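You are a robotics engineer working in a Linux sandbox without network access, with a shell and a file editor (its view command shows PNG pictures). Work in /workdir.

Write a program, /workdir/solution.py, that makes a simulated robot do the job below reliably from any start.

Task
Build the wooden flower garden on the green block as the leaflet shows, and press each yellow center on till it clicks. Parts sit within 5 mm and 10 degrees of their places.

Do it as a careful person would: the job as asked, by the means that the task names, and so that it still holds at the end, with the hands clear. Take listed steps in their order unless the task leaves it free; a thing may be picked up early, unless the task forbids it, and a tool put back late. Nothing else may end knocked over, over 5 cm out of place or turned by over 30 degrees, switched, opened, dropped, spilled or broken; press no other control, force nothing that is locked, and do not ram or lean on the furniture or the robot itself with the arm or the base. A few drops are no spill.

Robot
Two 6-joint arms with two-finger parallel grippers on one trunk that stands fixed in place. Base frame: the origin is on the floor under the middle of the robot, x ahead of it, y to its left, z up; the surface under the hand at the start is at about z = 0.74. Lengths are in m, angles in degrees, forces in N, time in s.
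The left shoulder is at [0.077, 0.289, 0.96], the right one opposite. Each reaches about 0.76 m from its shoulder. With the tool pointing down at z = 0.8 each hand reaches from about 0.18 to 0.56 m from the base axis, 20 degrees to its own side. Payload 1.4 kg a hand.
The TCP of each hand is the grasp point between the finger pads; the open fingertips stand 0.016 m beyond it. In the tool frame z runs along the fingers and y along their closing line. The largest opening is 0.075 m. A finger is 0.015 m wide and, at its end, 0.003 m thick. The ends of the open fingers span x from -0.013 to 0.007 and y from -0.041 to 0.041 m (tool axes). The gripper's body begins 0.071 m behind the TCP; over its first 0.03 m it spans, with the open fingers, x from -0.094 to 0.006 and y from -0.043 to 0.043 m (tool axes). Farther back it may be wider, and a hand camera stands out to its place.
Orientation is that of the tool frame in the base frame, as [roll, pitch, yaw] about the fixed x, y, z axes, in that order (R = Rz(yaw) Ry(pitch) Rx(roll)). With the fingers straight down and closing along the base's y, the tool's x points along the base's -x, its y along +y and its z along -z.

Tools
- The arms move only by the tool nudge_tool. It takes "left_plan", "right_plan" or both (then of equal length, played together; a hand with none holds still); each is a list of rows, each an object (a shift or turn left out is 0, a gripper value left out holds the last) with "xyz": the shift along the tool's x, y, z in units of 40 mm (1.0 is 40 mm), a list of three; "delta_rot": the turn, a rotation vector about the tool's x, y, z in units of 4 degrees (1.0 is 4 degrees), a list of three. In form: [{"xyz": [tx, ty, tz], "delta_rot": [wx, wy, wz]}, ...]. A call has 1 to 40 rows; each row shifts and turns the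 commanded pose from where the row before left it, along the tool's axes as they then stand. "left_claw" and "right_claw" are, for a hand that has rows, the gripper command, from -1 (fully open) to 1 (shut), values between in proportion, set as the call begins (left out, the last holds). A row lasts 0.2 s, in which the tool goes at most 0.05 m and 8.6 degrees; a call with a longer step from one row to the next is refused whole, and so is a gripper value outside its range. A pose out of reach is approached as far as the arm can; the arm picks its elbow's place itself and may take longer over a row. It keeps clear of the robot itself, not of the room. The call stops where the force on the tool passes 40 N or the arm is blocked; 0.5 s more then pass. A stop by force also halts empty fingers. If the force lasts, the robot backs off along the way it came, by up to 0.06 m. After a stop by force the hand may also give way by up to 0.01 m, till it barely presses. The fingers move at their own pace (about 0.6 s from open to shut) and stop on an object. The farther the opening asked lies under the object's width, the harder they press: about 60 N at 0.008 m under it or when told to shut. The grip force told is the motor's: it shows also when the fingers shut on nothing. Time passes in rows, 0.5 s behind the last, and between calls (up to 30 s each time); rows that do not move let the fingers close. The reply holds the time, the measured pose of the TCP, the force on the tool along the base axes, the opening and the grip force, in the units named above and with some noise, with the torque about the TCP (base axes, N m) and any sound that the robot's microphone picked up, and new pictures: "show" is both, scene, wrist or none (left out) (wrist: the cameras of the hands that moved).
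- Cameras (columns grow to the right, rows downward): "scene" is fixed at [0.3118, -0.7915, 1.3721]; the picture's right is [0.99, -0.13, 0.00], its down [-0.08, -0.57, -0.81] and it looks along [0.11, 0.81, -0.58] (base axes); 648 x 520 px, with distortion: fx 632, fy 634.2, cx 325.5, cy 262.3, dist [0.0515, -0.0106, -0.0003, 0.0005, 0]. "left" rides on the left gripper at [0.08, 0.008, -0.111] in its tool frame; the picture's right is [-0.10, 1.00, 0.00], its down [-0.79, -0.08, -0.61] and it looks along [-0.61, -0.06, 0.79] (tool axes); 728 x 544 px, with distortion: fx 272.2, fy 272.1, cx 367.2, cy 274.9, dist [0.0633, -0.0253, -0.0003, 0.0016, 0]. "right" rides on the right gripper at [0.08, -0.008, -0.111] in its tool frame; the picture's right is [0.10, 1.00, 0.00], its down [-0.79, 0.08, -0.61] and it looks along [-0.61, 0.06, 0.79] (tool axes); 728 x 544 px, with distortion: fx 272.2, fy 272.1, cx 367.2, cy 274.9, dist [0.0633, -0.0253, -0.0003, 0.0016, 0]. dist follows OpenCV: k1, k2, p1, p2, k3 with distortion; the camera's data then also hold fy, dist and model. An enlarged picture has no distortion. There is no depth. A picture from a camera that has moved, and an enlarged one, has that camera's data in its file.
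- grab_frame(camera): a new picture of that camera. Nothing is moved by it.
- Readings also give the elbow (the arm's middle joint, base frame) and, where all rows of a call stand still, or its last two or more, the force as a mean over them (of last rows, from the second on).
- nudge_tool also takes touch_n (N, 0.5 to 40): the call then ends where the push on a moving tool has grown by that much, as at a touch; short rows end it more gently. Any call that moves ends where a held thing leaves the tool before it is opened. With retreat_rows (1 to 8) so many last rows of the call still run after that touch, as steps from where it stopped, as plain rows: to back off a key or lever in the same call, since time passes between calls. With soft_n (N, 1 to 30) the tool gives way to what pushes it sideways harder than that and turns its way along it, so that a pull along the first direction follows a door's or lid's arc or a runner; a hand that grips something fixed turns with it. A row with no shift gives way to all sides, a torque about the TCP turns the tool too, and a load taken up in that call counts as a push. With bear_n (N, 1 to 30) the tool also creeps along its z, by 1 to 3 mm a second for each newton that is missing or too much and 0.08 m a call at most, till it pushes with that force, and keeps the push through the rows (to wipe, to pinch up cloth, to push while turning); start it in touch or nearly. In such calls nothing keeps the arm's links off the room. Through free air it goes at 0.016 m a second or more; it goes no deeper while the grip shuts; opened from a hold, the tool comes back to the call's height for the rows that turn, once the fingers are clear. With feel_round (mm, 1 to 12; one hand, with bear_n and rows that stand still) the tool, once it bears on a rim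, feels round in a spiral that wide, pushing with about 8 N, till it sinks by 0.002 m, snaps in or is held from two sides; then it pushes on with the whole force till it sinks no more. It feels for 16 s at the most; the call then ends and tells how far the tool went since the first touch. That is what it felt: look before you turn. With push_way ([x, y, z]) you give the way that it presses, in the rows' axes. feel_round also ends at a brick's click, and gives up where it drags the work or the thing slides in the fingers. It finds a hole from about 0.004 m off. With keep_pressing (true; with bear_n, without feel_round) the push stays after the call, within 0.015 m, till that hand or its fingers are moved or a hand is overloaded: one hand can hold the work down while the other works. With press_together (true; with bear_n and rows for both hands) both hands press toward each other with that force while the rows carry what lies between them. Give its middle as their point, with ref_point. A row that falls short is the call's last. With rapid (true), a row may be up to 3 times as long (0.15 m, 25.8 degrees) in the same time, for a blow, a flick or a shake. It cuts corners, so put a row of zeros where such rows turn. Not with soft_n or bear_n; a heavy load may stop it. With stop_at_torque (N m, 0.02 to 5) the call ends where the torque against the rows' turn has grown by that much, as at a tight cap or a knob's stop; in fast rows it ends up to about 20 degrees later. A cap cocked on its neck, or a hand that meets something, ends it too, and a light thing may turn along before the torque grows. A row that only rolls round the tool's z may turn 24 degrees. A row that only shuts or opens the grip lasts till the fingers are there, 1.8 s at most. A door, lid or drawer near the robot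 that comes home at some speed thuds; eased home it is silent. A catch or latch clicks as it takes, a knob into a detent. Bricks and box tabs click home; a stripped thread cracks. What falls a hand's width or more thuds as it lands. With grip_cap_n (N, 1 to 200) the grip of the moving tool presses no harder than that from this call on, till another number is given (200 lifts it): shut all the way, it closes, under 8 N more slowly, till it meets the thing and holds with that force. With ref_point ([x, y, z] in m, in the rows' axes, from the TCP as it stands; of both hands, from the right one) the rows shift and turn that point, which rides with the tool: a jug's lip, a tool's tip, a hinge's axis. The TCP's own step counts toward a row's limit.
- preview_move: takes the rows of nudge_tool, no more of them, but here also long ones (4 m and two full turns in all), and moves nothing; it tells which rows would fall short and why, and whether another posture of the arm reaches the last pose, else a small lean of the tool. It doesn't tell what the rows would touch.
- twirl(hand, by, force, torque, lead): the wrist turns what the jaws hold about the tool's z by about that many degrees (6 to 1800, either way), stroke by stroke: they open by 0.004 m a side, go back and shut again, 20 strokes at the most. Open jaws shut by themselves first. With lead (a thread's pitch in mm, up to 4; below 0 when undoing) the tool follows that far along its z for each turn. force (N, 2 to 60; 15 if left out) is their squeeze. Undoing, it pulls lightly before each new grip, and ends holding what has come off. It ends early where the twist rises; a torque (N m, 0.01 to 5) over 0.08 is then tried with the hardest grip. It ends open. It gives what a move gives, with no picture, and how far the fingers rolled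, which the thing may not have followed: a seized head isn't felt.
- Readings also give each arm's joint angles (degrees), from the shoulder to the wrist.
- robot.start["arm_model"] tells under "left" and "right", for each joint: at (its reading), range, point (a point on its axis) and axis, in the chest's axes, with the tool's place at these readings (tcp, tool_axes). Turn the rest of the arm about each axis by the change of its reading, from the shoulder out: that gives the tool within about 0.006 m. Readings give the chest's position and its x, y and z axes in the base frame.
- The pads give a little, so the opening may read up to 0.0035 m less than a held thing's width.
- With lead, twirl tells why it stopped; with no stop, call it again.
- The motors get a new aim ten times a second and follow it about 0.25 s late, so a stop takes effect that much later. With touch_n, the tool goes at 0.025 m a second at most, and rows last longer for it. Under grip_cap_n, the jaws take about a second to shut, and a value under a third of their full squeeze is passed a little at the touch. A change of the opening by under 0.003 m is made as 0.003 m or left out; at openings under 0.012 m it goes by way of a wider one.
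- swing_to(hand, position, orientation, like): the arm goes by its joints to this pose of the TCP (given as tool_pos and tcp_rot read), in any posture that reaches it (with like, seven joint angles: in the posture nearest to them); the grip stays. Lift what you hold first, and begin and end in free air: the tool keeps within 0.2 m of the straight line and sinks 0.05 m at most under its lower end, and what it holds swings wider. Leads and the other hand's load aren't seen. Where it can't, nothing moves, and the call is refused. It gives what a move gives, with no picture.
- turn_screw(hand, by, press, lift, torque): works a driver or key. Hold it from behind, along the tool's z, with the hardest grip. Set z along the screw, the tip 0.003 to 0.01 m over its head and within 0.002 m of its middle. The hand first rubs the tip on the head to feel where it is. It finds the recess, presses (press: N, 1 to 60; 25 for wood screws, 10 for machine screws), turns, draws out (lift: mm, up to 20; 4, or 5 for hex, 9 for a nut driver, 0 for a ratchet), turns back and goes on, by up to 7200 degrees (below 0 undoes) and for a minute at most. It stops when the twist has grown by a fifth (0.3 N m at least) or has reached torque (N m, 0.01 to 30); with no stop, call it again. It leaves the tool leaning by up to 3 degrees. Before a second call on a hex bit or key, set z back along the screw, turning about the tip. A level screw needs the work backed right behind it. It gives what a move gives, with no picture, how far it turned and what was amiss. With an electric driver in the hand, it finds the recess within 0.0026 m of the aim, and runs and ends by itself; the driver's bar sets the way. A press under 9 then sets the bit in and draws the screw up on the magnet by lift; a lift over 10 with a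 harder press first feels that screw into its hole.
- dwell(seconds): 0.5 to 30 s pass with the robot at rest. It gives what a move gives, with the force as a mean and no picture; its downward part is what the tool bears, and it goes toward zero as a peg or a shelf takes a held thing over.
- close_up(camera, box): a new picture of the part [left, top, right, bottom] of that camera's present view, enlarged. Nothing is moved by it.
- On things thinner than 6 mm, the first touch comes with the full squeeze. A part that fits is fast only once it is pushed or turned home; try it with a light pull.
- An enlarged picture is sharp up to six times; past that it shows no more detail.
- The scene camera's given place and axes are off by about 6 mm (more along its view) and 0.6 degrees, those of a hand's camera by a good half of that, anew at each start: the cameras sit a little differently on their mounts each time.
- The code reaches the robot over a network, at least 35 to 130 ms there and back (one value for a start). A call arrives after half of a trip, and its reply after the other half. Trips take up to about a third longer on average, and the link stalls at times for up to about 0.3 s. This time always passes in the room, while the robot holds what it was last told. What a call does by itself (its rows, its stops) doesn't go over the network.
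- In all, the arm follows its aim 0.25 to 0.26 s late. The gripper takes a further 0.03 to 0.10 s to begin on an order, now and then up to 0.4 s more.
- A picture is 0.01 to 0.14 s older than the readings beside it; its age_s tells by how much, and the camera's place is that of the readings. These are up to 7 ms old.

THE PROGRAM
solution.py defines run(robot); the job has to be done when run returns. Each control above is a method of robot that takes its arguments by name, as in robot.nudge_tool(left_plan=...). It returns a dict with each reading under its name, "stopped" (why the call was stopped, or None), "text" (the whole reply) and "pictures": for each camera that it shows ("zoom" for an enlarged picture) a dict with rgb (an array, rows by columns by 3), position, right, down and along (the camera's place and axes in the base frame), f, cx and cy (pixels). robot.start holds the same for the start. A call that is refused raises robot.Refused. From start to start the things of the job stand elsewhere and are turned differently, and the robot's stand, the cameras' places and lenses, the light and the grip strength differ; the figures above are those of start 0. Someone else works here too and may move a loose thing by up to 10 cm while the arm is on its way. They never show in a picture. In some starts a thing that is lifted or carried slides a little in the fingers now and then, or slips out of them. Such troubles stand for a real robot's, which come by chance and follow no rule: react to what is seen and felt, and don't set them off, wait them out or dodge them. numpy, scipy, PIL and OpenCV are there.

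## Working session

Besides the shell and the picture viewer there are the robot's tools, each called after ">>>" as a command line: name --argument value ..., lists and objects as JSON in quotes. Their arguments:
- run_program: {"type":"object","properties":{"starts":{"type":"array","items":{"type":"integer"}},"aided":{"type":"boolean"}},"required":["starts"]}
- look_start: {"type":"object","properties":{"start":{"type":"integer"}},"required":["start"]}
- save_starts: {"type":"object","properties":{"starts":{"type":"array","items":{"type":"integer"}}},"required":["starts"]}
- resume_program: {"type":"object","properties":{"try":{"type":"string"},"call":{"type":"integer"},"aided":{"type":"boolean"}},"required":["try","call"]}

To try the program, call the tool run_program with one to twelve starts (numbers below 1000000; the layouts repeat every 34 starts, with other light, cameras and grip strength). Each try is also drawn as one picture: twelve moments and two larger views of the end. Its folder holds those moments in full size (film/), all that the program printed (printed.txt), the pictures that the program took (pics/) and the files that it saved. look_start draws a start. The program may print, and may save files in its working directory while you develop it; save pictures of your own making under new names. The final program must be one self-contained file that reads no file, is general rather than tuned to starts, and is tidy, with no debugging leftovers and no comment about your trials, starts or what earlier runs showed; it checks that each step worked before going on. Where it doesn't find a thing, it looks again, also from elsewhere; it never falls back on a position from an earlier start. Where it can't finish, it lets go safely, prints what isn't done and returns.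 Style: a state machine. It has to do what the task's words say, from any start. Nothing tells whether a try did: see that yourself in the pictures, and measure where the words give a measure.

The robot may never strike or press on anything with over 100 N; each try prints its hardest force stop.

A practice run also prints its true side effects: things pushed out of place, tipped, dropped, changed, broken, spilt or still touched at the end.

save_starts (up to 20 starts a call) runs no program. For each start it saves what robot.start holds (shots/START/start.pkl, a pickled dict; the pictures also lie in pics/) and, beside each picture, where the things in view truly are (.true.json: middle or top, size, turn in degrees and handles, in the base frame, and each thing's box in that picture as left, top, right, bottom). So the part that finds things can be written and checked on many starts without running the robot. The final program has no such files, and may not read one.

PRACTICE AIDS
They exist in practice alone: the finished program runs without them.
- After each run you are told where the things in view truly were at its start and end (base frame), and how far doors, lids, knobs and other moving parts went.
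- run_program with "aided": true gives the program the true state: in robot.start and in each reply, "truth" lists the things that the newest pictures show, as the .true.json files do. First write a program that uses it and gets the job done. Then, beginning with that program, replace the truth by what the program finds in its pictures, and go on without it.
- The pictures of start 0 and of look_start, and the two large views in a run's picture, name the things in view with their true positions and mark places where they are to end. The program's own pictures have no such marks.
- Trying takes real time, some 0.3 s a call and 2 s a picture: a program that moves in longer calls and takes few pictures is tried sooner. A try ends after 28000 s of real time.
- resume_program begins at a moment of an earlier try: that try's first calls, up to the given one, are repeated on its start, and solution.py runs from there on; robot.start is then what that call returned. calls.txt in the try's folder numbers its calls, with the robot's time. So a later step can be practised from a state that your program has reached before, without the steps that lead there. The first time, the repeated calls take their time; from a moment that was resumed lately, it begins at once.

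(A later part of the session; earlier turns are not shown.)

```bash
cd /workdir; cat src/j_machine.py
```

```text
# --------------------------------------------------------------------------
# The state machine
# --------------------------------------------------------------------------

NAMES = ('lawn', 'holder', 'long stem', 'middling stem', 'short stem', 'fence', 'pink blossom', 'purple blossom',
         'red blossom', 'toadstool', 'leaf', 'leaf', 'leaf', 'center', 'center', 'center')

PATIENCE = 30  # setbacks

# After misses at a mouth the aim goes a little off: along the line of sight, where pictures are least sure, and across.
DITHER = np.array([(0, 0), (0, 0), (0.8, 0), (-0.8, 0), (0, 0.7), (0, -0.7), (1.5, 0), (-1.5, 0)]) * MM

# Where to look round from: the hand, its x and y, heading and lean.  The first round is always made.
FIRST_ROUND = (('right', 0.24, -0.14, 0, 10), ('right', 0.24, -0.26, 0, 0), ('right', 0.36, -0.32, 20, 0),
               ('right', 0.36, -0.20, -40, 10), ('right', 0.44, -0.20, 0, 10),
               ('left', 0.24, -0.02, 0, 10), ('left', 0.36, 0.04, -20, 10), ('left', 0.36, 0.28, -80, 0))
SECOND_ROUND = (('left', 0.36, 0.22, 40, 0), ('left', 0.28, 0.28, -80, 0), ('left', 0.24, 0.04, 0, 0),
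                ('right', 0.44, -0.26, 0, 20), ('right', 0.40, -0.26, -60, 30), ('right', 0.32, -0.44, 40, 0))


class Gardener:
    """Each state is a method that does its piece of work, checks it, and returns the next state."""

    def __init__(self, robot):
        belief = Belief()
        self.refusal = robot.Refused
        self.things = [Thing(belief, name) for name in NAMES]
        self.lawn, self.holder, self.steps = *self.things[:2], leaflet(self.things)
        self.hands = {name: Worker(robot, belief, name, self.things) for name in ('right', 'left')}
        self.hand, self.step, self.haul, self.part = self.hands['right'], self.steps[0], None, None
        self.target = np.eye(4)  # the tool pose that the hand is bound for
        self.origin = np.eye(4)  # where the held part was picked up
        self.turn = 0.0  # which of the part's equal poses it is put on in
        self.aside = np.zeros(3)  # how far off its seat it is aimed
        self.tries = collections.Counter()  # at each gate
        self.sights = self.blind = self.setbacks = 0
        self.in_the_way, self.inspected, self.trouble = [], False, None

    def run(self, state):
        while state:
            try:
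                state = state()
            except (Setback, self.refusal) as trouble:
                self.trouble, self.setbacks = str(trouble), self.setbacks + 1
                state = self.recover if self.setbacks < PATIENCE + 6 else None

    # Helpers

    def use(self, hand):
        """Only one hand works at a time; the other waits at its own side."""
        for other in self.hands.values():
            if other is not hand and not other.parked:
                self.hand = other
                other.park()
        self.hand = hand

    def able_hands(self):
        return [hand for hand in self.hands.values() if hand.has_bearings]

    def look_from(self, name, x, y, heading, lean):
        self.use(self.hands[name])
        T = pose([x, y, 0.99], tool_turn(heading * DEG, lean * DEG))
        self.hand.travel(inverse(T, self.hand.side), show='wrist')
        self.hand.view().review()

    def flower(self, step):
        """The done steps whose parts move when this step's part is touched: a stem and all that is on it."""
        root = step.part if step.base is self.lawn else step.base
        return [other for other in self.steps if other.part and root in (other.part, other.base)]

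    def unsettle(self, step):
        """Allow for a stem having toppled to another side of its hole, and for what is on it having turned."""
        for other in self.flower(step):
            turn = rot_z(yaw_of(other.part.local))
            other.part.put(other.base, other.seat @ pose(turn=turn), other.play())

    def glance(self, view, step):
        for other in self.flower(step):
            view.glance(other.part)

    def refind(self, view, step):
        """Observe a part that may have spun far round on its stem."""
        def merit(yaw):
            step.part.put(step.base, step.seat @ at_mm(yaw=yaw), step.play())
            return view.merit(step.part, view.fit(step.part, 3))

        merit(max(yaw_of(step.part.local) + np.arange(0, 360 // step.part.kind.symmetry, 20) * DEG, key=merit))
        return view.observe(step.part, 12)

    def remedy(self, step):
        """The step by whose part an askew part is righted and the turn that this takes, or None for now.

        A leaf under a blossom is out of reach.  So the blossom is turned to match it, and then both ride round
        with the stem when the center is turned.  Under its center, a blossom drags the stem along half the way.
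        """
        flower = self.flower(step)
        if len(flower) < 3 or step is flower[0]:
            return step, -step.twist
        leaf, blossom, capped = *flower[1:3], len(flower) > 3
        twist = leaf.twist * (leaf.verdict == 'askew' or capped)
        apart = wrap(twist - blossom.twist, 60 * DEG)
        if abs(apart) > 5 * DEG or step is blossom and not twist:
            return blossom, apart * (1 + capped)
        return (flower[3], apart / 2 - twist) if capped else None

    def grasp_pose(self):
        part, grip = self.part, self.haul.grip
        way = room_for(part, self.things).best(self.hand, part, part.handy(), grip)
        self.target = way.T @ grip.T
        return self.target if way.cost < NEVER else None

    def tool_at(self, up):
        """Where the tool has to be for the held part to be so far above its goal."""
        goal = self.haul.spot if self.haul.spot is not None else self.step.goal()
        if self.haul.spot is not None:
            return shifted(goal @ pose(turn=rot_z(self.turn)), up * UP) @ inv(self.part.local)
        return goal @ pose(up * UP + self.aside, rot_z(self.turn)) @ inv(self.part.local)

    def offset(self):
        """Where the held part's foot is from the seat that it is aimed at, along the seat's axes."""
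        return apply(inv(self.step.goal()), self.part.world()[:3, 3]) - self.aside

    def meeting(self):
        """Points around the held part's foot and around the mouth that it goes to."""
        foot = self.part.shape.points[self.part.shape.points[:, 2] < 0.02]
        mouth = box((-9, 9), (-9, 9), (-20 * (self.step.base is not self.lawn), 0)) * MM + self.step.depth * UP
        return np.vstack([apply(self.part.world(), foot), apply(self.step.goal(), mouth)])

    def hover(self, gate, tolerances):
        """Come down to just over a gate, again and again until lined up.  False if something is in the way."""
        inner = gate < self.step.depth
        for allowed in np.array(tolerances) * MM + 0.3 * MM * inner:
            offset = self.offset()
            if norm(offset[:2]) < allowed and gate + 0.8 * MM < offset[2] < gate + 6.5 * MM:
                break
            self.hand.settle(self.tool_at(gate + 3.2 * MM), self.tool_at(gate + (10 if inner else 13) * MM))
            if self.offset()[2] > gate + 10 * MM:
                return False
        return True

    def sink(self, height, slack=3.2 * MM):
        """Lower the held part to a height above its seat.  False if it does not get there."""
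        self.hand.glide(self.tool_at(height), 0.004)
        return self.offset()[2] < max(height + slack, 6 * MM)

    def get_through(self, gate, tries):
        """Line up over a gate and sink through it, with a new aim after each miss."""
        heading = yaw_of(inv(self.step.goal()) @ self.hand.world())
        for _ in range(tries):
            self.aside = rot_z(heading)[:, :2] @ DITHER[self.tries[gate] % len(DITHER)]
            self.tries[gate] += 1
            if (self.hover(gate, (0.55, 0.55, 0.65, 0.8, 1.0, 1.3))
                    and (not self.step.gentle or self.sink(gate - 2.7 * MM, 1.9 * MM)) and self.sink(gate - 5.5 * MM)):
                return True
        return False

    def take_up(self, haul):
        self.haul, self.part, self.aside = haul, haul.part, np.zeros(3)
        self.sights = self.blind = 0
        self.tries.clear()
        return self.approach

    # States

    def survey(self):
        for vantage in FIRST_ROUND + SECOND_ROUND:
            if vantage in FIRST_ROUND or not all(thing.found for thing in self.things):
                self.look_from(*vantage)
        self.in_the_way = [thing for thing in self.things if thing.name in {step.name for step in self.steps[5:]}]
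        return self.choose

    def prepare(self):
        """Move a part while it can still be reached, if the flowers would hem it in."""
        part = self.in_the_way.pop()
        haul = part.found and self.lawn.found and plan_ahead(self.steps, part, self.able_hands(), self.things)
        return self.take_up(haul) if haul else self.choose

    def choose(self):
        """See to the parts that are on, then take up the next step with the part and grip that suit it best."""
        unseen = [step for step in self.steps if step.part and not step.verdict and step.looks < 4]
        askew = [step for step in self.steps if step.verdict == 'askew' and step.fixes < 7 and self.remedy(step)]
        undone = [step for step in self.steps if not step.part][:1]
        if self.setbacks >= PATIENCE:
            return self.finish
        if self.in_the_way:
            return self.prepare
        if unseen:
            self.step = unseen[-1]
            return self.inspect
        if askew:
            askew[0].fixes += 1
            self.step, spin = self.remedy(askew[0])
            self.step.part.spin = np.clip(spin, -50 * DEG, 50 * DEG)
            haul = plan_straightening(self.step.part, self.able_hands(), self.things)
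            return self.take_up(haul) if haul.cost < NEVER else self.choose
        if not undone and not self.inspected:
            self.inspected = True
            for step in self.steps:
                step.verdict, step.looks = None, 0
            return self.choose
        if not undone or undone[0].hauls >= 9 or undone[0].searches >= 3:
            return self.finish
        self.step = step = undone[0]
        step.hauls += 1
        hauls = [plan(step, thing, self.able_hands(), self.things) for thing in self.things
                 if thing.name == step.name and thing.found and not thing.placed]
        return self.take_up(min(hauls, key=COST)) if hauls and min(hauls, key=COST).cost < NEVER else self.search

    def search(self):
        """Look everywhere for the step's part.  If that has been in vain before, it may have fallen over."""
        self.step.searches += 1
        sought = [thing for thing in self.things if thing.name == self.step.name and not thing.placed]
        for thing in sought:
            if self.step.searches > 1 and not thing.found:
                thing.lose()
        for vantage in FIRST_ROUND + SECOND_ROUND:
            self.look_from(*vantage)
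            if any(thing.certain for thing in sought):
                break
        return self.choose

    def approach(self):
        """Hover over the part, or else where it shows well, and see exactly where it is now."""
        self.use(self.haul.hand)
        hand, part, T = self.hand, self.part, self.grasp_pose()
        if T is None:
            return self.choose
        T = shifted(T, HOVER * UP)
        if in_view(hand, T, part) < 0.5 and not part.placed:
            T = next((other for _, other in vantages([hand], part, self.things) if in_view(hand, other, part) > 0.7), T)
        hand.travel(hand.reach(T), self.haul.grip.wide, show='wrist')
        before, view = part.world(), hand.view()
        part.stir()
        view.review()
        if not part.found or norm(part.world()[:3, 3] - before[:3, 3]) > 0.02:
            return self.choose
        part.stir()
        if part.placed:
            self.unsettle(self.step)
            self.glance(view, self.step)
        close = hand.close_up(view, apply(part.world(), part.shape.corners))
        if not (close.find(part) if part.fallen else close.observe(part, 12) or part.placed):
            part.forget()
            raise Setback(f'the {part.name} cannot be made out')
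        return self.grip

    def grip(self):
        """Come down, see that the part still lies between the fingers, and shut them."""
        hand, part, grip, T = self.hand, self.part, self.haul.grip, self.grasp_pose()
        if T is None:
            return self.choose
        if norm((hand.world() - shifted(T, HOVER * UP)) * [1, 1, 1, 10]) > 0.5:
            hand.travel(hand.reach(shifted(T, HOVER * UP)))
        hand.glide(shifted(T, (HOVER - 8 * MM) * UP), free=True)
        for _ in range(3):
            if norm((hand.world() - T)[:2, 3]) > 2 * MM:
                hand.settle(shifted(T, (HOVER - 8 * MM) * UP), shifted(T, HOVER * UP))
        hand.glide(T, 0.007)
        miss = (hand.world() - T)[:3, 3]
        if miss[2] > 1.5 * MM or norm(miss) > 3 * MM:
            hand.glide(shifted(T, -0.6 * miss), 0.004)
        view = hand.view()
        sight, coloured = view.filled(part)
        if not (view.observe(part, 3) or view.fit(part, least=0.35) or coloured > 0.5 or sight < 0.2 or part.placed):
            part.forget()
            raise Setback(f'the {part.name} is no longer there')
        T = nearest_equal(part, part.handy(), T @ inv(grip.T)) @ grip.T
        hand.fingers(0)
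        if not -4.5 * MM < hand.opening - grip.width < 3 * MM:
            raise Setback(f'the fingers missed the {part.name}')
        miss = pose_twist(inv(hand.world()) @ T) * [1, 0, 1, 0, 1, 0]  # the pads square up the rest
        self.origin = part.handy()
        part.put(hand, twist_pose(miss) @ inv(grip.T), np.zeros((6, 6)))
        hand.load, packed, part.packed, part.fallen = part, part.packed, False, False
        hand.loosen(0.5)
        if part.placed:
            return self.straighten
        if packed:  # it would jam in the holder unless it stands upright
            foot = apply(part.world(), HOLE_DEPTH / 2 * MM * UP) - (HOLE_DEPTH / 2 - 2) * MM * UP
            hand.glide(pose(foot, rot_z(yaw_of(part.world()))) @ inv(part.local), 0.004)
            hand.lift(HOLE_DEPTH * MM, stride=0.006)
            self.holder.stir(3, 3)
        hand.lift(HOVER - packed * HOLE_DEPTH * MM)
        return self.carry

    def carry(self):
        """Bring the part to where the camera sees both it and what it goes onto."""
        hand, part, step, grip, spot = self.hand, self.part, self.step, self.haul.grip, self.haul.spot
        if spot is None:
            goal = step.goal()
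            way = room_for(part, self.things, onto=step.base).best(hand, part, goal, grip, step)
        else:
            goal, way = spot, room_for(part, self.things).best(hand, part, spot, grip)
        self.target, self.turn = way.T @ grip.T, yaw_of(inv(goal) @ way.T)
        poses = sight_poses(hand, step, self.tool_at(step.depth)) if spot is None else [self.tool_at(0.03)]
        self.sights += 1
        if way.cost >= NEVER or not poses or self.sights > 10:
            return self.put_away if spot is None else self.let_go
        hand.travel(hand.reach(poses[self.blind % min(len(poses), 6)]), show='wrist')
        return self.sight if spot is None else self.set_down

    def sight(self):
        """Measure the held part and what it goes onto in the same pictures."""
        hand, part, step = self.hand, self.part, self.step
        view, expected = hand.view(), step.goal()
        self.unsettle(step)
        if not view.take_bearings(self.lawn):
            raise Setback('the lawn is not in sight')
        if norm(step.goal()[:3, 3] - expected[:3, 3]) > 0.02:
            return self.carry
        if self.blind:
            hand.see_load(view, 1 + min(self.blind, 3))
        self.glance(view, step)
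        close = hand.close_up(view, self.meeting())
        held = hand.see_load(close)
        riders = [other.part for other in self.flower(step) if 'blossom' in other.name]
        riders = [close.observe(rider, 6) for rider in riders]
        base = close.observe(step.base, 15)
        if not held or 'stem' in part.name and not held.confirms(np.zeros(3), 4.2 * MM):
            self.blind += 1
            return self.carry
        tip = (step.seat[2, 3] + step.depth) * UP
        if step.base is not self.lawn and not any(riders) and not (base and base.confirms(tip, 2.9 * MM)):
            self.blind += 1
            return self.carry
        for thing in [part] + [other.part for other in self.flower(step)]:
            view.observe(thing, 3)
        tips = apply(inv(part.local), finger_shape(round(hand.opening / MM), False).corners)
        slid = tips[:, 2].min() < -1.0 * MM and step.force or tilt_of(self.haul.grip.T @ part.local) > 20 * DEG
        return self.put_away if slid else self.line_up

    def line_up(self):
        """Hold the part just over the mouth, and make sure of it in a last look."""
        hand, part, step = self.hand, self.part, self.step
        self.hover(step.depth, (1.0, 1.5))
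        view = hand.view()
        hand.loosen(0.15)
        if not view.accept(self.lawn, view.fit(self.lawn, 2, least=0.5)) and view.filled(self.lawn)[0] > 0.4:
            return self.back_out
        close = hand.close_up(view, self.meeting())
        if not close.accept(part, close.fit(part, 3, least=part.kind.support - 0.1)):
            return self.back_out
        close.observe(step.base, 3)
        for other in self.flower(step):
            (close if 'blossom' in other.name else view).observe(other.part, 2)
        return self.enter

    def enter(self):
        """Lower the part bit by bit, and feel from how far it sinks whether it goes on."""
        step, last = self.step, 3 * MM if self.step.force else -0.7 * MM
        self.hand.clicks = 0
        for gate, tries in step.gates:
            if gate < step.depth and not self.sink(gate + 3.2 * MM) or not self.get_through(gate, tries):
                return self.back_out
        heights = gate - np.array([11.5, 21, 31]) * MM
        if not all(self.sink(height) for height in [*heights[heights > last + 2 * MM], last]):
            return self.back_out
        return self.press if step.force else self.release

    def back_out(self):
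        """Lift the part clear, to measure everything afresh from another side."""
        self.hand.glide(self.tool_at(self.step.depth + 14 * MM), 0.01)
        self.hand.loosen(0.4)
        self.blind, self.aside = self.blind + 1, np.zeros(3)
        return self.carry

    def press(self):
        """Press a center on along its stem, harder and harder, until it clicks."""
        hand, along = self.hand, -self.step.goal()[:3, 2]
        force = 0
        while force < 37 and not hand.clicks:
            force += 3
            if not hand.bear(self.tool_at(self.offset()[2] - 0.6 * MM), force * along):
                break
            self.aside = self.aside - 0.6 * (self.offset() + self.aside) * [1, 1, 0]  # against drifting sideways
        for force in np.linspace(force * (not hand.adrift), 0, 4)[1:]:
            self.aside = self.aside * 0.4 * (not hand.adrift)
            hand.bear(self.tool_at(self.offset()[2] + 1.2 * MM), force * along)
        return self.release if hand.clicks else self.back_out

    def straighten(self):
        """Turn a part that is on about its stem, and put it down on its seat."""
        hand, part, step = self.hand, self.part, self.step
        hand.see_load(hand.view())
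        free = step is self.flower(step)[-1] and not step.force  # then it is lifted, to leave its stem at rest
        yaw, height, arc = yaw_of(inv(step.goal()) @ part.world()), self.offset()[2] + 1.5 * MM * free, []
        for self.turn in np.linspace(yaw, yaw + part.spin, 6):
            arc.append(hand.reach(self.tool_at(height)))
        hand.move(arc, 0.006, free=False)
        hand.glide(self.tool_at(-0.3 * MM), 0.004)
        return self.release

    def release(self):
        hand, part, step = self.hand, self.part, self.step
        hand.fingers(self.haul.grip.slack)
        part.put(step.base, step.seat, step.play())
        hand.load, hand.burden, part.placed, step.part = None, np.zeros(6), True, part
        for other in self.flower(step):
            other.verdict, other.looks, other.doubts = None, 0, 0
        hand.lift(max(step.depth + 0.015, HOVER), show='wrist')
        return self.check

    def inspect(self):
        """Go and look at a part that is on, from a new side each time."""
        step = self.step
        poses = vantages(self.able_hands(), step.part, self.things)
        step.looks += 1
        if not poses:
            return self.choose
        hand, T = poses[(step.looks - 1) * 2 % len(poses)]
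        self.use(hand)
        hand.travel(hand.reach(T), FULL_OPENING, show='wrist')
        return self.check

    def check(self):
        """Judge how the step's part sits, and all else that shares its stem."""
        hand, steps = self.hand, self.flower(self.step)
        view = hand.view()
        self.unsettle(self.step)
        if not view.take_bearings(self.lawn):
            return self.choose
        self.glance(view, self.step)
        parts = [apply(step.part.world(), step.part.shape.corners) for step in steps[len(steps) > 1:]]
        close = hand.close_up(view, np.vstack(parts))
        view.observe(steps[0].part, 6)
        for step in steps[::-1]:
            part = step.part
            part.doubt(spread([0, 0, 2], 0))
            spins = step.base is not self.lawn and part.kind.symmetry < ROUND
            if close.observe(part, 12) or spins and self.refind(close, step):
                error = inv(step.seat) @ part.local
                step.twist = wrap(yaw_of(error), 2 * np.pi / part.kind.symmetry) * spins
                high = error[2, 3] > 3.5 * MM and not step.force  # a center has clicked
                step.verdict, step.doubts = 'askew' if abs(step.twist) > 6 * DEG or high else 'good', 0
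            elif len(steps) > 1 and step is steps[0]:
                step.verdict = steps[1].verdict and 'good'
            else:
                sight, coloured = view.filled(part)
                step.doubts += sight > 0.5 and coloured < 0.25
                if step.doubts >= 2:
                    step.part, step.verdict = None, None
                    part.lose()
        return self.choose

    def put_away(self):
        """Give up on this grip, and choose a place for the part: where it came from, or else a free spot."""
        hand, part, space = self.hand, self.part, room_for(self.part, self.things)
        hand.mishaps.append(self.target)
        places = [pose([*spot, 0], rot_z(yaw * DEG)) @ rest.T for rest in part.kind.rests + part.kind.tumbles
                  for spot in spots(part, self.things) for yaw in range(0, 360 // rest.symmetry, 45)]
        options = (space.best(hand, part, T, self.haul.grip) for T in [self.origin] + places)
        way = next((way for way in options if way.cost < 12 and space.gap(part.shape, way.T) > -HOLE_DEPTH * MM), None)
        self.haul = self.haul._replace(spot=way.T if way else self.origin)
        self.sights, self.setbacks = 0, self.setbacks + 1
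        return self.carry if way else self.let_go

    def set_down(self):
        """Put the part on its spot."""
        hand, part, spot = self.hand, self.part, self.haul.spot
        view = hand.view()
        view.review()
        hand.see_load(hand.close_up(view, apply(part.world(), part.shape.corners)))
        hand.settle(self.tool_at(0.021), self.tool_at(0.03))
        hand.glide(self.tool_at(-1.5 * MM), 0.006)
        hand.fingers(self.haul.grip.wide)
        hand.load, part.fallen = None, bool(part.kind.tumbles) and tilt_of(spot) > 15 * DEG
        part.lay(settled(spot), 3, 5)
        if part.name in HOLDER_PLACES and part.upright:
            part.eyes, part.packed = [], True
        hand.lift(HOVER)
        return self.choose

    def let_go(self):
        """With nowhere to put the part, lower it onto whatever is below and open the fingers."""
        hand, part = self.hand, self.hand.load
        drop = part.cloud()[:, 2].min() - TABLE
        hand.send([shifted(hand.aim, -down * UP) for down in np.arange(0.005, drop + 0.006, 0.005)], touch_n=8)
        hand.fingers(self.haul.grip.wide)
        hand.load, part.placed, part.fallen = None, False, True
        part.lay(part.world(), 10, 10)
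        hand.withdraw()
        return self.choose

    def recover(self):
        """Get clear, and go on from what the hand still holds."""
        hand, part = self.hand, self.hand.load
        if part and part.placed:
            return self.release
        if part and not hand.holding:
            hand.load = None
            part.lose()
            part.lay(pose([*part.world()[:2, 3], TABLE]))
        else:
            hand.mishaps.append(self.target)
        if hand.squeeze > 10 and not hand.load:
            hand.fingers(self.haul.grip.wide)
        if hand.world()[2, 3] < 0.98:
            hand.withdraw()
        if hand.load:
            return self.carry if self.setbacks < PATIENCE else self.let_go
        hand.view().review()
        return self.choose

    def finish(self):
        for hand in self.hands.values():
            self.hand = hand
            hand.park()
        for step in self.steps:
            if step.verdict != 'good':
                print('not done:', step.name, step.verdict)


def run(robot):
    gardener = Gardener(robot)
    gardener.run(gardener.survey)
```

```bash
cd /workdir; cat src/h_plan.py
```

```text
# --------------------------------------------------------------------------
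# Planning: grips, ways through the air, and spots to set a part down between
# --------------------------------------------------------------------------

PAD, HOVER, ARM_RADIUS = 10 * MM, 45 * MM, 55 * MM
LEANS = np.array([-34, -26, -17, -8, 0, 8, 15, 22, 29, 35, 41, 48, 54]) * DEG
STEEP_LEANS = np.array([-127, -90, -72, -56, -48, -41, 63, 72, 90, 142]) * DEG
PRESS_FORCE = 30
NEVER, RELAY_COST = 1000.0, 4.0

Way = collections.namedtuple('Way', 'cost hand grip T')
Haul = collections.namedtuple('Haul', 'cost part hand grip spot')


class Grip:
    """The tool's pose T in a part's frame, for a part that lies at a pose of its own."""

    def __init__(self, hold, lean, shape, lying):
        pads, heading, width, _ = hold
        turn, tilt = tool_turn(heading * DEG, lean), np.copysign(tilt_of(lying), lean)
        tilt *= abs(tilt) > 45 * DEG
        height = (np.array(pads) - shape.points / MM) @ lying[2, :3]
        dip = 6 * np.cos(lean - tilt) + 5.5 * abs(np.sin(lean - tilt))  # of the fingertips' corner, in mm
        rise = dip - min(6, height.max() - 2) if tilt else dip - 6
        self.T = pose((pads - rise * tool_turn(heading * DEG, tilt)[:, 2]) * MM - turn[:, 2] * PAD, turn)
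        self.width, self.lean = width * MM, lean
        self.wide, self.slack = (min((width + more) * MM, FULL_OPENING) for more in (18, 9))


def equal_poses(thing, T):
    count = thing.kind.symmetry
    return [T @ pose(turn=rot_z(2 * np.pi * k / count)) for k in range(count)]


def nearest_equal(thing, T, wish):
    return min(equal_poses(thing, T), key=lambda same: norm(same - wish))


class Space:
    """The room a hand has among some things, given as clouds of points.

    The leaflet leans back somewhere behind the parts and is not measured, so
    reaching past the far edge of the ground that they cover counts as a risk.
    """

    def __init__(self, clouds, ground):
        self.points = np.vstack([TRUNK, *clouds])
        self.tall = self.points[self.points[:, 2] > TABLE + 0.06]
        self.lanes = np.arange(-0.8, 0.8, 0.02)
        aside = np.maximum(np.abs(self.lanes[:, None] - ground[:, 1]) - 0.06, 0)
        self.edge = (ground[:, 0] - 0.3 * aside).max(1)

    def gap(self, shape, T, floor=0.0):
        return shape.gap(apply(inv(T), self.points[self.points[:, 2] > floor + 3 * MM] if floor else self.points))

    def arm_gap(self, hand, q):
        """How far the forearm and the wrist stay from the things."""
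        joints, gaps = arm_chain(q, hand.side)[0], []
        for start, link in zip(joints[1:3], np.diff(joints[1:], axis=0)):
            shares = np.clip((self.tall - start) @ link / (link @ link), 0, 1)
            gaps.append(norm(self.tall - start - np.outer(shares, link), axis=1).min() - ARM_RADIUS)
        return min(gaps)

    def overreach(self, shape, T):
        x, y, z = apply(T, shape.corners).T
        return max((x - np.interp(y, self.lanes, self.edge) - 0.35 * (z - TABLE)).max(), 0)

    def cost(self, hand, T, opening, rise, force=0, floor=TABLE):
        """How awkward it is to come straight down to T from that far above, and to press there."""
        shape, error = finger_shape(round(opening / MM), True), hand.told @ inv(hand.world())
        heights = apply(T, shape.corners)[:, 2] - floor
        if heights.min() < 0.5 * MM:
            return NEVER
        if leeway(inverse(error @ T, hand.side)) < 0:
            return NEVER
        postures = [hand.posture(shifted(T, up * UP), 1) for up in (0, rise)]
        room = min(map(leeway, postures))
        if room < 3 * DEG:
            return NEVER
        strain = 0
        if force:  # the command has to lead the hand; if by too much, the arm counts as blocked
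            postures += [postures[0] + push_torques(postures[0], hand.side, 2 * PAD * UP, -force * UP) / STIFFNESS]
            room = min(room, leeway(postures[-1]) + 6 * DEG)
            lead = pose_twist(inv(forward(postures[0], hand.side)) @ forward(postures[-1], hand.side))
            strain = (max(norm(lead[3:]) - 22 * DEG, 0) / (4 * DEG)) ** 2
        gap = min(body_gap(shape, forward(q, hand.side)) for q in postures)
        if gap < 2 * MM or room < 3 * DEG:
            return NEVER
        gap = min(gap, heights[shape.corners[:, 2] < 0].min(), self.arm_gap(hand, postures[0]),
                  *(self.gap(shape, shifted(T, up * UP), floor) for up in np.linspace(0, 1.5 * rise, 4)))
        if gap < 2 * MM:
            return NEVER
        twisted = (postures[0][4] - np.pi / 2) ** 2 + 0.2 * postures[0][5] ** 2
        wary = sum(3 * np.exp(-norm((mishap - T) * [5, 5, 5, 25]) ** 2 / 4) for mishap in hand.mishaps)
        blind = 6 * (self.gap(SIGHTLINE, shifted(T, (rise - 0.02) * UP)) < 0)
        return (6 * np.exp(-room / (9 * DEG)) + 8 * np.exp(-gap / (5 * MM)) + twisted + wary + blind + strain
                + (self.overreach(shape, T) / (20 * MM)) ** 2)

    def best(self, hand, part, T, grip, step=None):
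        """The handiest way among a part's poses that look the same as T: on the table, or at a step's goal."""
        floor = TABLE if part.packed or part.placed else apply(T, part.shape.points)[:, 2].min()
        how = (grip.slack, step.depth + 0.02, step.force) if step else (grip.wide, HOVER, 0, floor)

        def cost(same):
            if not part.placed:
                return self.cost(hand, same @ grip.T, *how)
            turned = (same @ at_mm(yaw=part.spin * share) @ grip.T for share in (0.5, 1))
            return self.cost(hand, same @ grip.T, *how) + sum(self.cost(hand, tool, grip.slack, HOVER) for tool in turned)

        return min((Way(cost(same), hand, grip, same) for same in equal_poses(part, T)), key=COST)

    def route(self, hand, goal, opening, berth):
        """Postures that lead to the goal posture, giving all things a berth if the two ends allow it; or None."""
        error, fingers, load = inv(hand.told) @ hand.world(), finger_shape(round(opening / MM), True), hand.load
        bodies = [(fingers, error)] + ([(load.shape, error @ load.local)] if load else [])

        def room(q):
            T = forward(q, hand.side)
            gap = min(min(self.gap(shape, T @ at), apply(T @ at, shape.corners)[:, 2].min() - TABLE)
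                      for shape, at in bodies)
            gap = min(gap, self.arm_gap(hand, q) + 0.008, body_gap(fingers, T) + 0.008)
            return gap, self.overreach(fingers, T @ error)

        def leg(a, b, ends):
            start, end = forward(a, hand.side), forward(b, hand.side)
            length = norm(start[:3, 3] - end[:3, 3]) + 0.12 * np.abs(a - b).max()
            risk = 0.0
            for q in np.linspace(a, b, int(length / 0.012) + 3)[1:]:
                gap, over = room(q)
                place = forward(q, hand.side)[:3, 3]
                least = min(berth, *(near - 0.002 + 0.1 * norm(place - at) for at, near, _ in ends))
                if gap < least:
                    return NEVER
                risk = max(risk, 8 * (0.03 - gap) * (least == berth), 8 * (over - max(far for *_, far in ends)))
            return length + risk

        def stations(q):
            T = forward(q, hand.side)
            inward = unit((shoulder(hand.side) - T[:3, 3]) * [1, 1, 0])
            shifts = [up * UP + back * inward for up in (0.04, 0.09, 0.14, 0.19, 0.25, 0.31) for back in (0, 0.06, 0.14)
                      if back < up] + [[0.04, 0, up] for up in (0.04, 0.09, 0.14, 0.19) if T[0, 3] < 0.3]
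            raised, level = [], pose(T[:3, 3], tool_turn(np.arctan2(-T[0, 1], T[1, 1]), 10 * DEG))
            for shift in shifts:
                options = (inverse(shifted(start, shift), hand.side) for start in (T, level))
                raised += [station for station in options if leeway(station) > 2 * DEG][:1]
            return [q] + raised

        ends = [(forward(q, hand.side)[:3, 3], *room(q)) for q in (hand.q, goal)]
        outs, ins = ([(leg(station, q, ends) if station is not q else 0, station) for station in stations(q)]
                     for q in (hand.q, goal))
        best, path = NEVER, None
        for (out, a), (back, b) in sorted(itertools.product(outs, ins), key=lambda pair: pair[0][0] + pair[1][0]):
            if out + back + 0.12 * np.abs(a - b).max() < best:
                cost = out + back + leg(a, b, ends)
                if cost < best:
                    best, path = cost, [a] * (a is not hand.q) + [b] * (b is not goal) + [goal]
        return path


class Step:
    """One part of the leaflet: its kind, what it goes onto, where (mm), and how deep (mm).

    Once a part is on, the verdict on how it sits is 'good', 'askew', or None until it has been seen.
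    """

    def __init__(self, name, base, place, depth):
        self.name, self.base, self.seat, self.depth = name, base, at_mm(*place), depth * MM
        self.gates = [(self.depth, 2 if base.name == 'lawn' else 1)]  # heights where it may stick, and tries at each
        self.gates += [(42 * MM, 6)] * (name == 'leaf')  # the shoulder below the stem's thin tip
        self.force = PRESS_FORCE * (name == 'center')
        self.gentle = base.name != 'lawn' and name != 'leaf'  # a miss shakes what is on the stem
        self.part, self.verdict, self.twist = None, None, 0.0
        self.hauls = self.fixes = self.searches = self.looks = self.doubts = 0

    def goal(self):
        return self.base.world() @ self.seat

    def play(self):
        """The covariance of where the part may lie once it is on."""
        if self.base.name == 'lawn':
            return spread([0.3, 0.3, 0.1], [1.5, 0.2, 0.2] if self.name == 'fence' else [2, 2, 0])
        return spread([0.3, 0.3, 0.2], [1, 1, 0 if self.name == 'center' else 12])


def leaflet(things):
    named = {thing.name: thing for thing in things}
    lawn, stems = named['lawn'], [(named[size + ' stem'], STEM_HEIGHTS[size]) for size in ('short', 'middling', 'long')]
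    return [Step('fence', lawn, (*FENCE_SLOT, -HOLE_DEPTH), HOLE_DEPTH),
            Step('toadstool', lawn, (*TOADSTOOL_HOLE, -HOLE_DEPTH), HOLE_DEPTH),
            *(Step(size + ' stem', lawn, (*STEM_HOLES[size], -HOLE_DEPTH), HOLE_DEPTH)
              for size in ('long', 'middling', 'short')),
            *(Step('leaf', stem, (0, 0, height - 60), 60) for stem, height in stems),
            *(Step(colour + ' blossom', stem, (0, 0, height - 18), 18)
              for colour, (stem, height) in zip(('pink', 'red', 'purple'), stems)),
            *(Step('center', stem, (0, 0, height - 9), 9) for stem, height in stems)]


def room_for(part, things, done=(), onto=None):
    """The space among all things but the part, as it is now or as it will be when some steps are done.

    What is on the stem that the part is on or goes onto is no hindrance.  Until the holder is found, its stems may be anywhere.
    """
    found = [thing for thing in things if thing.found and not isinstance(thing.parent, Hand)]
    ground = np.vstack([[0.42, 0, TABLE], *(apply(thing.world(), thing.shape.corners) for thing in found)])
    onto = part.parent if part and part.placed else onto
    below = [thing for thing in found if onto not in (None, things[0]) and thing.parent is onto]
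    clouds = [thing.cloud() for thing in found if thing not in (part, *below) and not (done and thing.packed)]
    goals = {things[0].name: things[0].world()}
    for step in done:
        goals[step.name] = goals[step.base.name] @ step.seat
        if step.base is not onto:
            clouds.append(apply(goals[step.name], KINDS[step.name].shape.cloud))
    if not things[1].found and any(thing.packed for thing in things):
        clouds.append(SEARCH_GRID[::8, ::8].reshape(-1, 3) + (TABLE + 0.18) * UP)
    return Space(clouds, ground)


def ways(space, hands, part, T, step=None):
    """For every hand and grip, the best way to come down on a part at T, or to put it on at a step's goal."""
    leans = LEANS if part.upright else np.r_[LEANS, STEEP_LEANS]
    for hand, hold, lean in itertools.product(hands, part.kind.holds, leans):
        way = space.best(hand, part, T, Grip(hold, lean, part.shape, part.world()), step)
        poor_view = ((lean - 8 * DEG) / (20 * DEG)) ** 2 + 6 * (not -20 * DEG < lean < 45 * DEG)
        yield way._replace(cost=way.cost + (poor_view + hold.cost) * bool(step))


def spots(part, things):
    """Free places on the table amid the things, the most central and roomy first."""
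    found = [thing for thing in things if thing.found]
    hull = ConvexHull(np.vstack([apply(thing.world(), thing.shape.corners)[:, :2] for thing in found]))
    others = cKDTree(np.vstack([thing.cloud()[:, :2] for thing in found if thing is not part]))
    grid = SEARCH_GRID[::10, :440:10].reshape(-1, 3)[:, :2]
    inside = -(grid @ hull.equations[:, :2].T + hull.equations[:, 2]).max(1)
    room = others.query(grid)[0] - part.shape.radius
    cost = norm(grid - [0.36, -0.04], axis=1) - 3 * np.minimum(room, 0.045) - 3 * np.minimum(inside, 0.02)
    return [grid[k] for k in np.argsort(cost) if room[k] > 0.015 and inside[k] > 0][:14]


def suits(T, part, way):
    """Whether a grip keeps the hand off the table when the part lies at T."""
    corners = apply(way.grip.T, finger_shape(round(way.grip.wide / MM), True).corners)
    return way.cost < NEVER and any(apply(same, corners)[:, 2].min() > TABLE for same in equal_poses(part, T))


def settled(T):
    """Where a part comes to rest that is set down at T: from a moderate tilt it rocks upright."""
    return pose([*T[:2, 3], TABLE], rot_z(yaw_of(T))) if 15 * DEG < tilt_of(T) < 30 * DEG else T


def relay(part, picks, places, now, later, things, limit):
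    """The cheapest haul under a limit to a spot, by one of the picks now and then by one of the places' grips."""
    best, picks, places = Haul(limit, part, None, None, None), sorted(picks, key=COST), sorted(places, key=COST)
    for rest in part.kind.rests[:1] if part.upright else part.rests:
        firsts = [way for way in picks if suits(rest.T, part, way)][:3]
        seconds = [way for way in places if suits(settled(rest.T), part, way)][:3]
        yaws = np.arange(0, 2 * np.pi / rest.symmetry, 22.5 * DEG)
        for spot, yaw in itertools.product(spots(part, things), yaws):
            if not (firsts and seconds) or best.cost < firsts[0].cost + seconds[0].cost + RELAY_COST + 0.5:
                break
            T = pose([*spot, 0], rot_z(yaw)) @ rest.T
            first = min((way._replace(cost=way.cost + now.best(way.hand, part, T, way.grip).cost) for way in firsts),
                        key=COST)
            if first.cost + RELAY_COST < best.cost:
                second = min(way.cost + later.best(way.hand, part, settled(T), way.grip).cost for way in seconds)
                best = min(best, Haul(first.cost + second + RELAY_COST, part, first.hand, first.grip, T), key=COST)
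    return best if best.hand else None


def plan(step, part, hands, things):
    """The cheapest haul: straight to the part's place, or to a spot where it can be gripped anew."""
    space = room_for(part, things)
    picks = list(ways(space, hands, part, part.handy()))
    places = list(ways(room_for(part, things, onto=step.base), hands, part, step.goal(), step))
    best = min((Haul(pick.cost + place.cost, part, pick.hand, pick.grip, None) for pick, place in zip(picks, places)),
               key=COST)
    return relay(part, picks, places, space, space, things, best.cost) or best


def plan_straightening(part, hands, things):
    """The cheapest grip by which to turn a part that is on."""
    way = min(ways(room_for(part, things), hands, part, part.world()), key=COST)
    return Haul(way.cost, part, way.hand, way.grip, None)


def plan_ahead(steps, part, hands, things):
    """A haul that gets a part out from behind the flowers before they stand, if that pays."""
    last = max(number for number, step in enumerate(steps) if step.name == part.name)
    now, later = room_for(part, things), room_for(part, things, steps[:last])
    picks, hemmed = (list(ways(space, hands, part, part.world())) for space in (now, later))
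    if min(hemmed, key=COST).cost < min(picks, key=COST).cost + 2.5:
        return None
    stem = next(step for step in steps if step.name == steps[last].base.name)
    there = room_for(part, things, steps[:last], steps[last].base)
    places = ways(there, hands, part, stem.goal() @ steps[last].seat, steps[last])
    return relay(part, picks, places, now, later, things, NEVER)


def clear_share(eye, points, colour, others):
    """The share of some points of a colour that an eye can make out among other solids."""
    hidden = np.zeros(len(points), bool)
    for shape, T in others:
        hidden |= shape.hides(apply(inv(T), eye), apply(inv(T), points), 2 * MM, colour)
    return 1 - hidden.mean()


def in_view(hand, T, thing):
    """The share of a thing that the camera can make out from a pose of the tool."""
    marks = apply(thing.world(), thing.shape.core(thing.kind.colour))
    return clear_share(apply(T, hand.camera.local[:3, 3]), marks, thing.kind.colour, solids(hand.things, thing))


def sight_poses(hand, step, T):
    """Tool poses above and beside T, best first, that show both the held part's foot and the mouth that it is at."""
    part, space = hand.load, room_for(hand.load, hand.things)
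    others = solids(hand.things, part, step.base)
    around = box((-4, 4), (-4, 4), (-3, 3)) * MM
    mouth = apply(step.goal(), around + step.depth * UP)
    axes = np.array([np.cross(T[:3, 1], UP), T[:3, 1], UP])
    poses = []
    for offset in np.array(list(itertools.product((0, 14, 28), (0, -16, 16), (14, 28)))) * MM:
        tool = shifted(T, offset @ axes)
        eye, held = apply(tool, hand.camera.local[:3, 3]), tool @ part.local
        clear = (2 * clear_share(eye, mouth, step.base.kind.colour, others + [(part.shape, held), (hand.shape, tool)])
                 + clear_share(eye, apply(held, around), part.kind.colour, others + [(step.base.shape, step.base.world())]))
        cost = min(space.cost(hand, tool, hand.opening, 0), NEVER) / 2 - 8 * clear + norm(offset) / (15 * MM)
        if cost < NEVER / 4 and space.gap(part.shape, held) > 6 * MM:
            poses.append((cost, tool))
    return [tool for _, tool in sorted(poses, key=COST)]


def vantages(hands, thing, things):
    """Hands and tool poses, best first, from which the camera looks at a thing from near by."""
    space, middle = room_for(None, things), apply(thing.world(), thing.shape.middle)
    poses = []
    for hand, heading, up, back in itertools.product(hands, np.arange(-80, 81, 40) * DEG, (0.06, 0.1, 0.15), (1, -1)):
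        T = pose(middle + up * UP + rot_z(heading) @ [-0.3 * up * back, 0, 0], tool_turn(heading, 12 * DEG * back))
        cost = space.cost(hand, T, FULL_OPENING, 0.02)
        if cost < NEVER and space.gap(hand.shape, T) > 0.015:
            poses.append((cost / 2 - 6 * in_view(hand, T, thing) + up / 0.05 + hand.parked - back, hand, T))
    return [(hand, T) for _, hand, T in sorted(poses, key=COST)]
```

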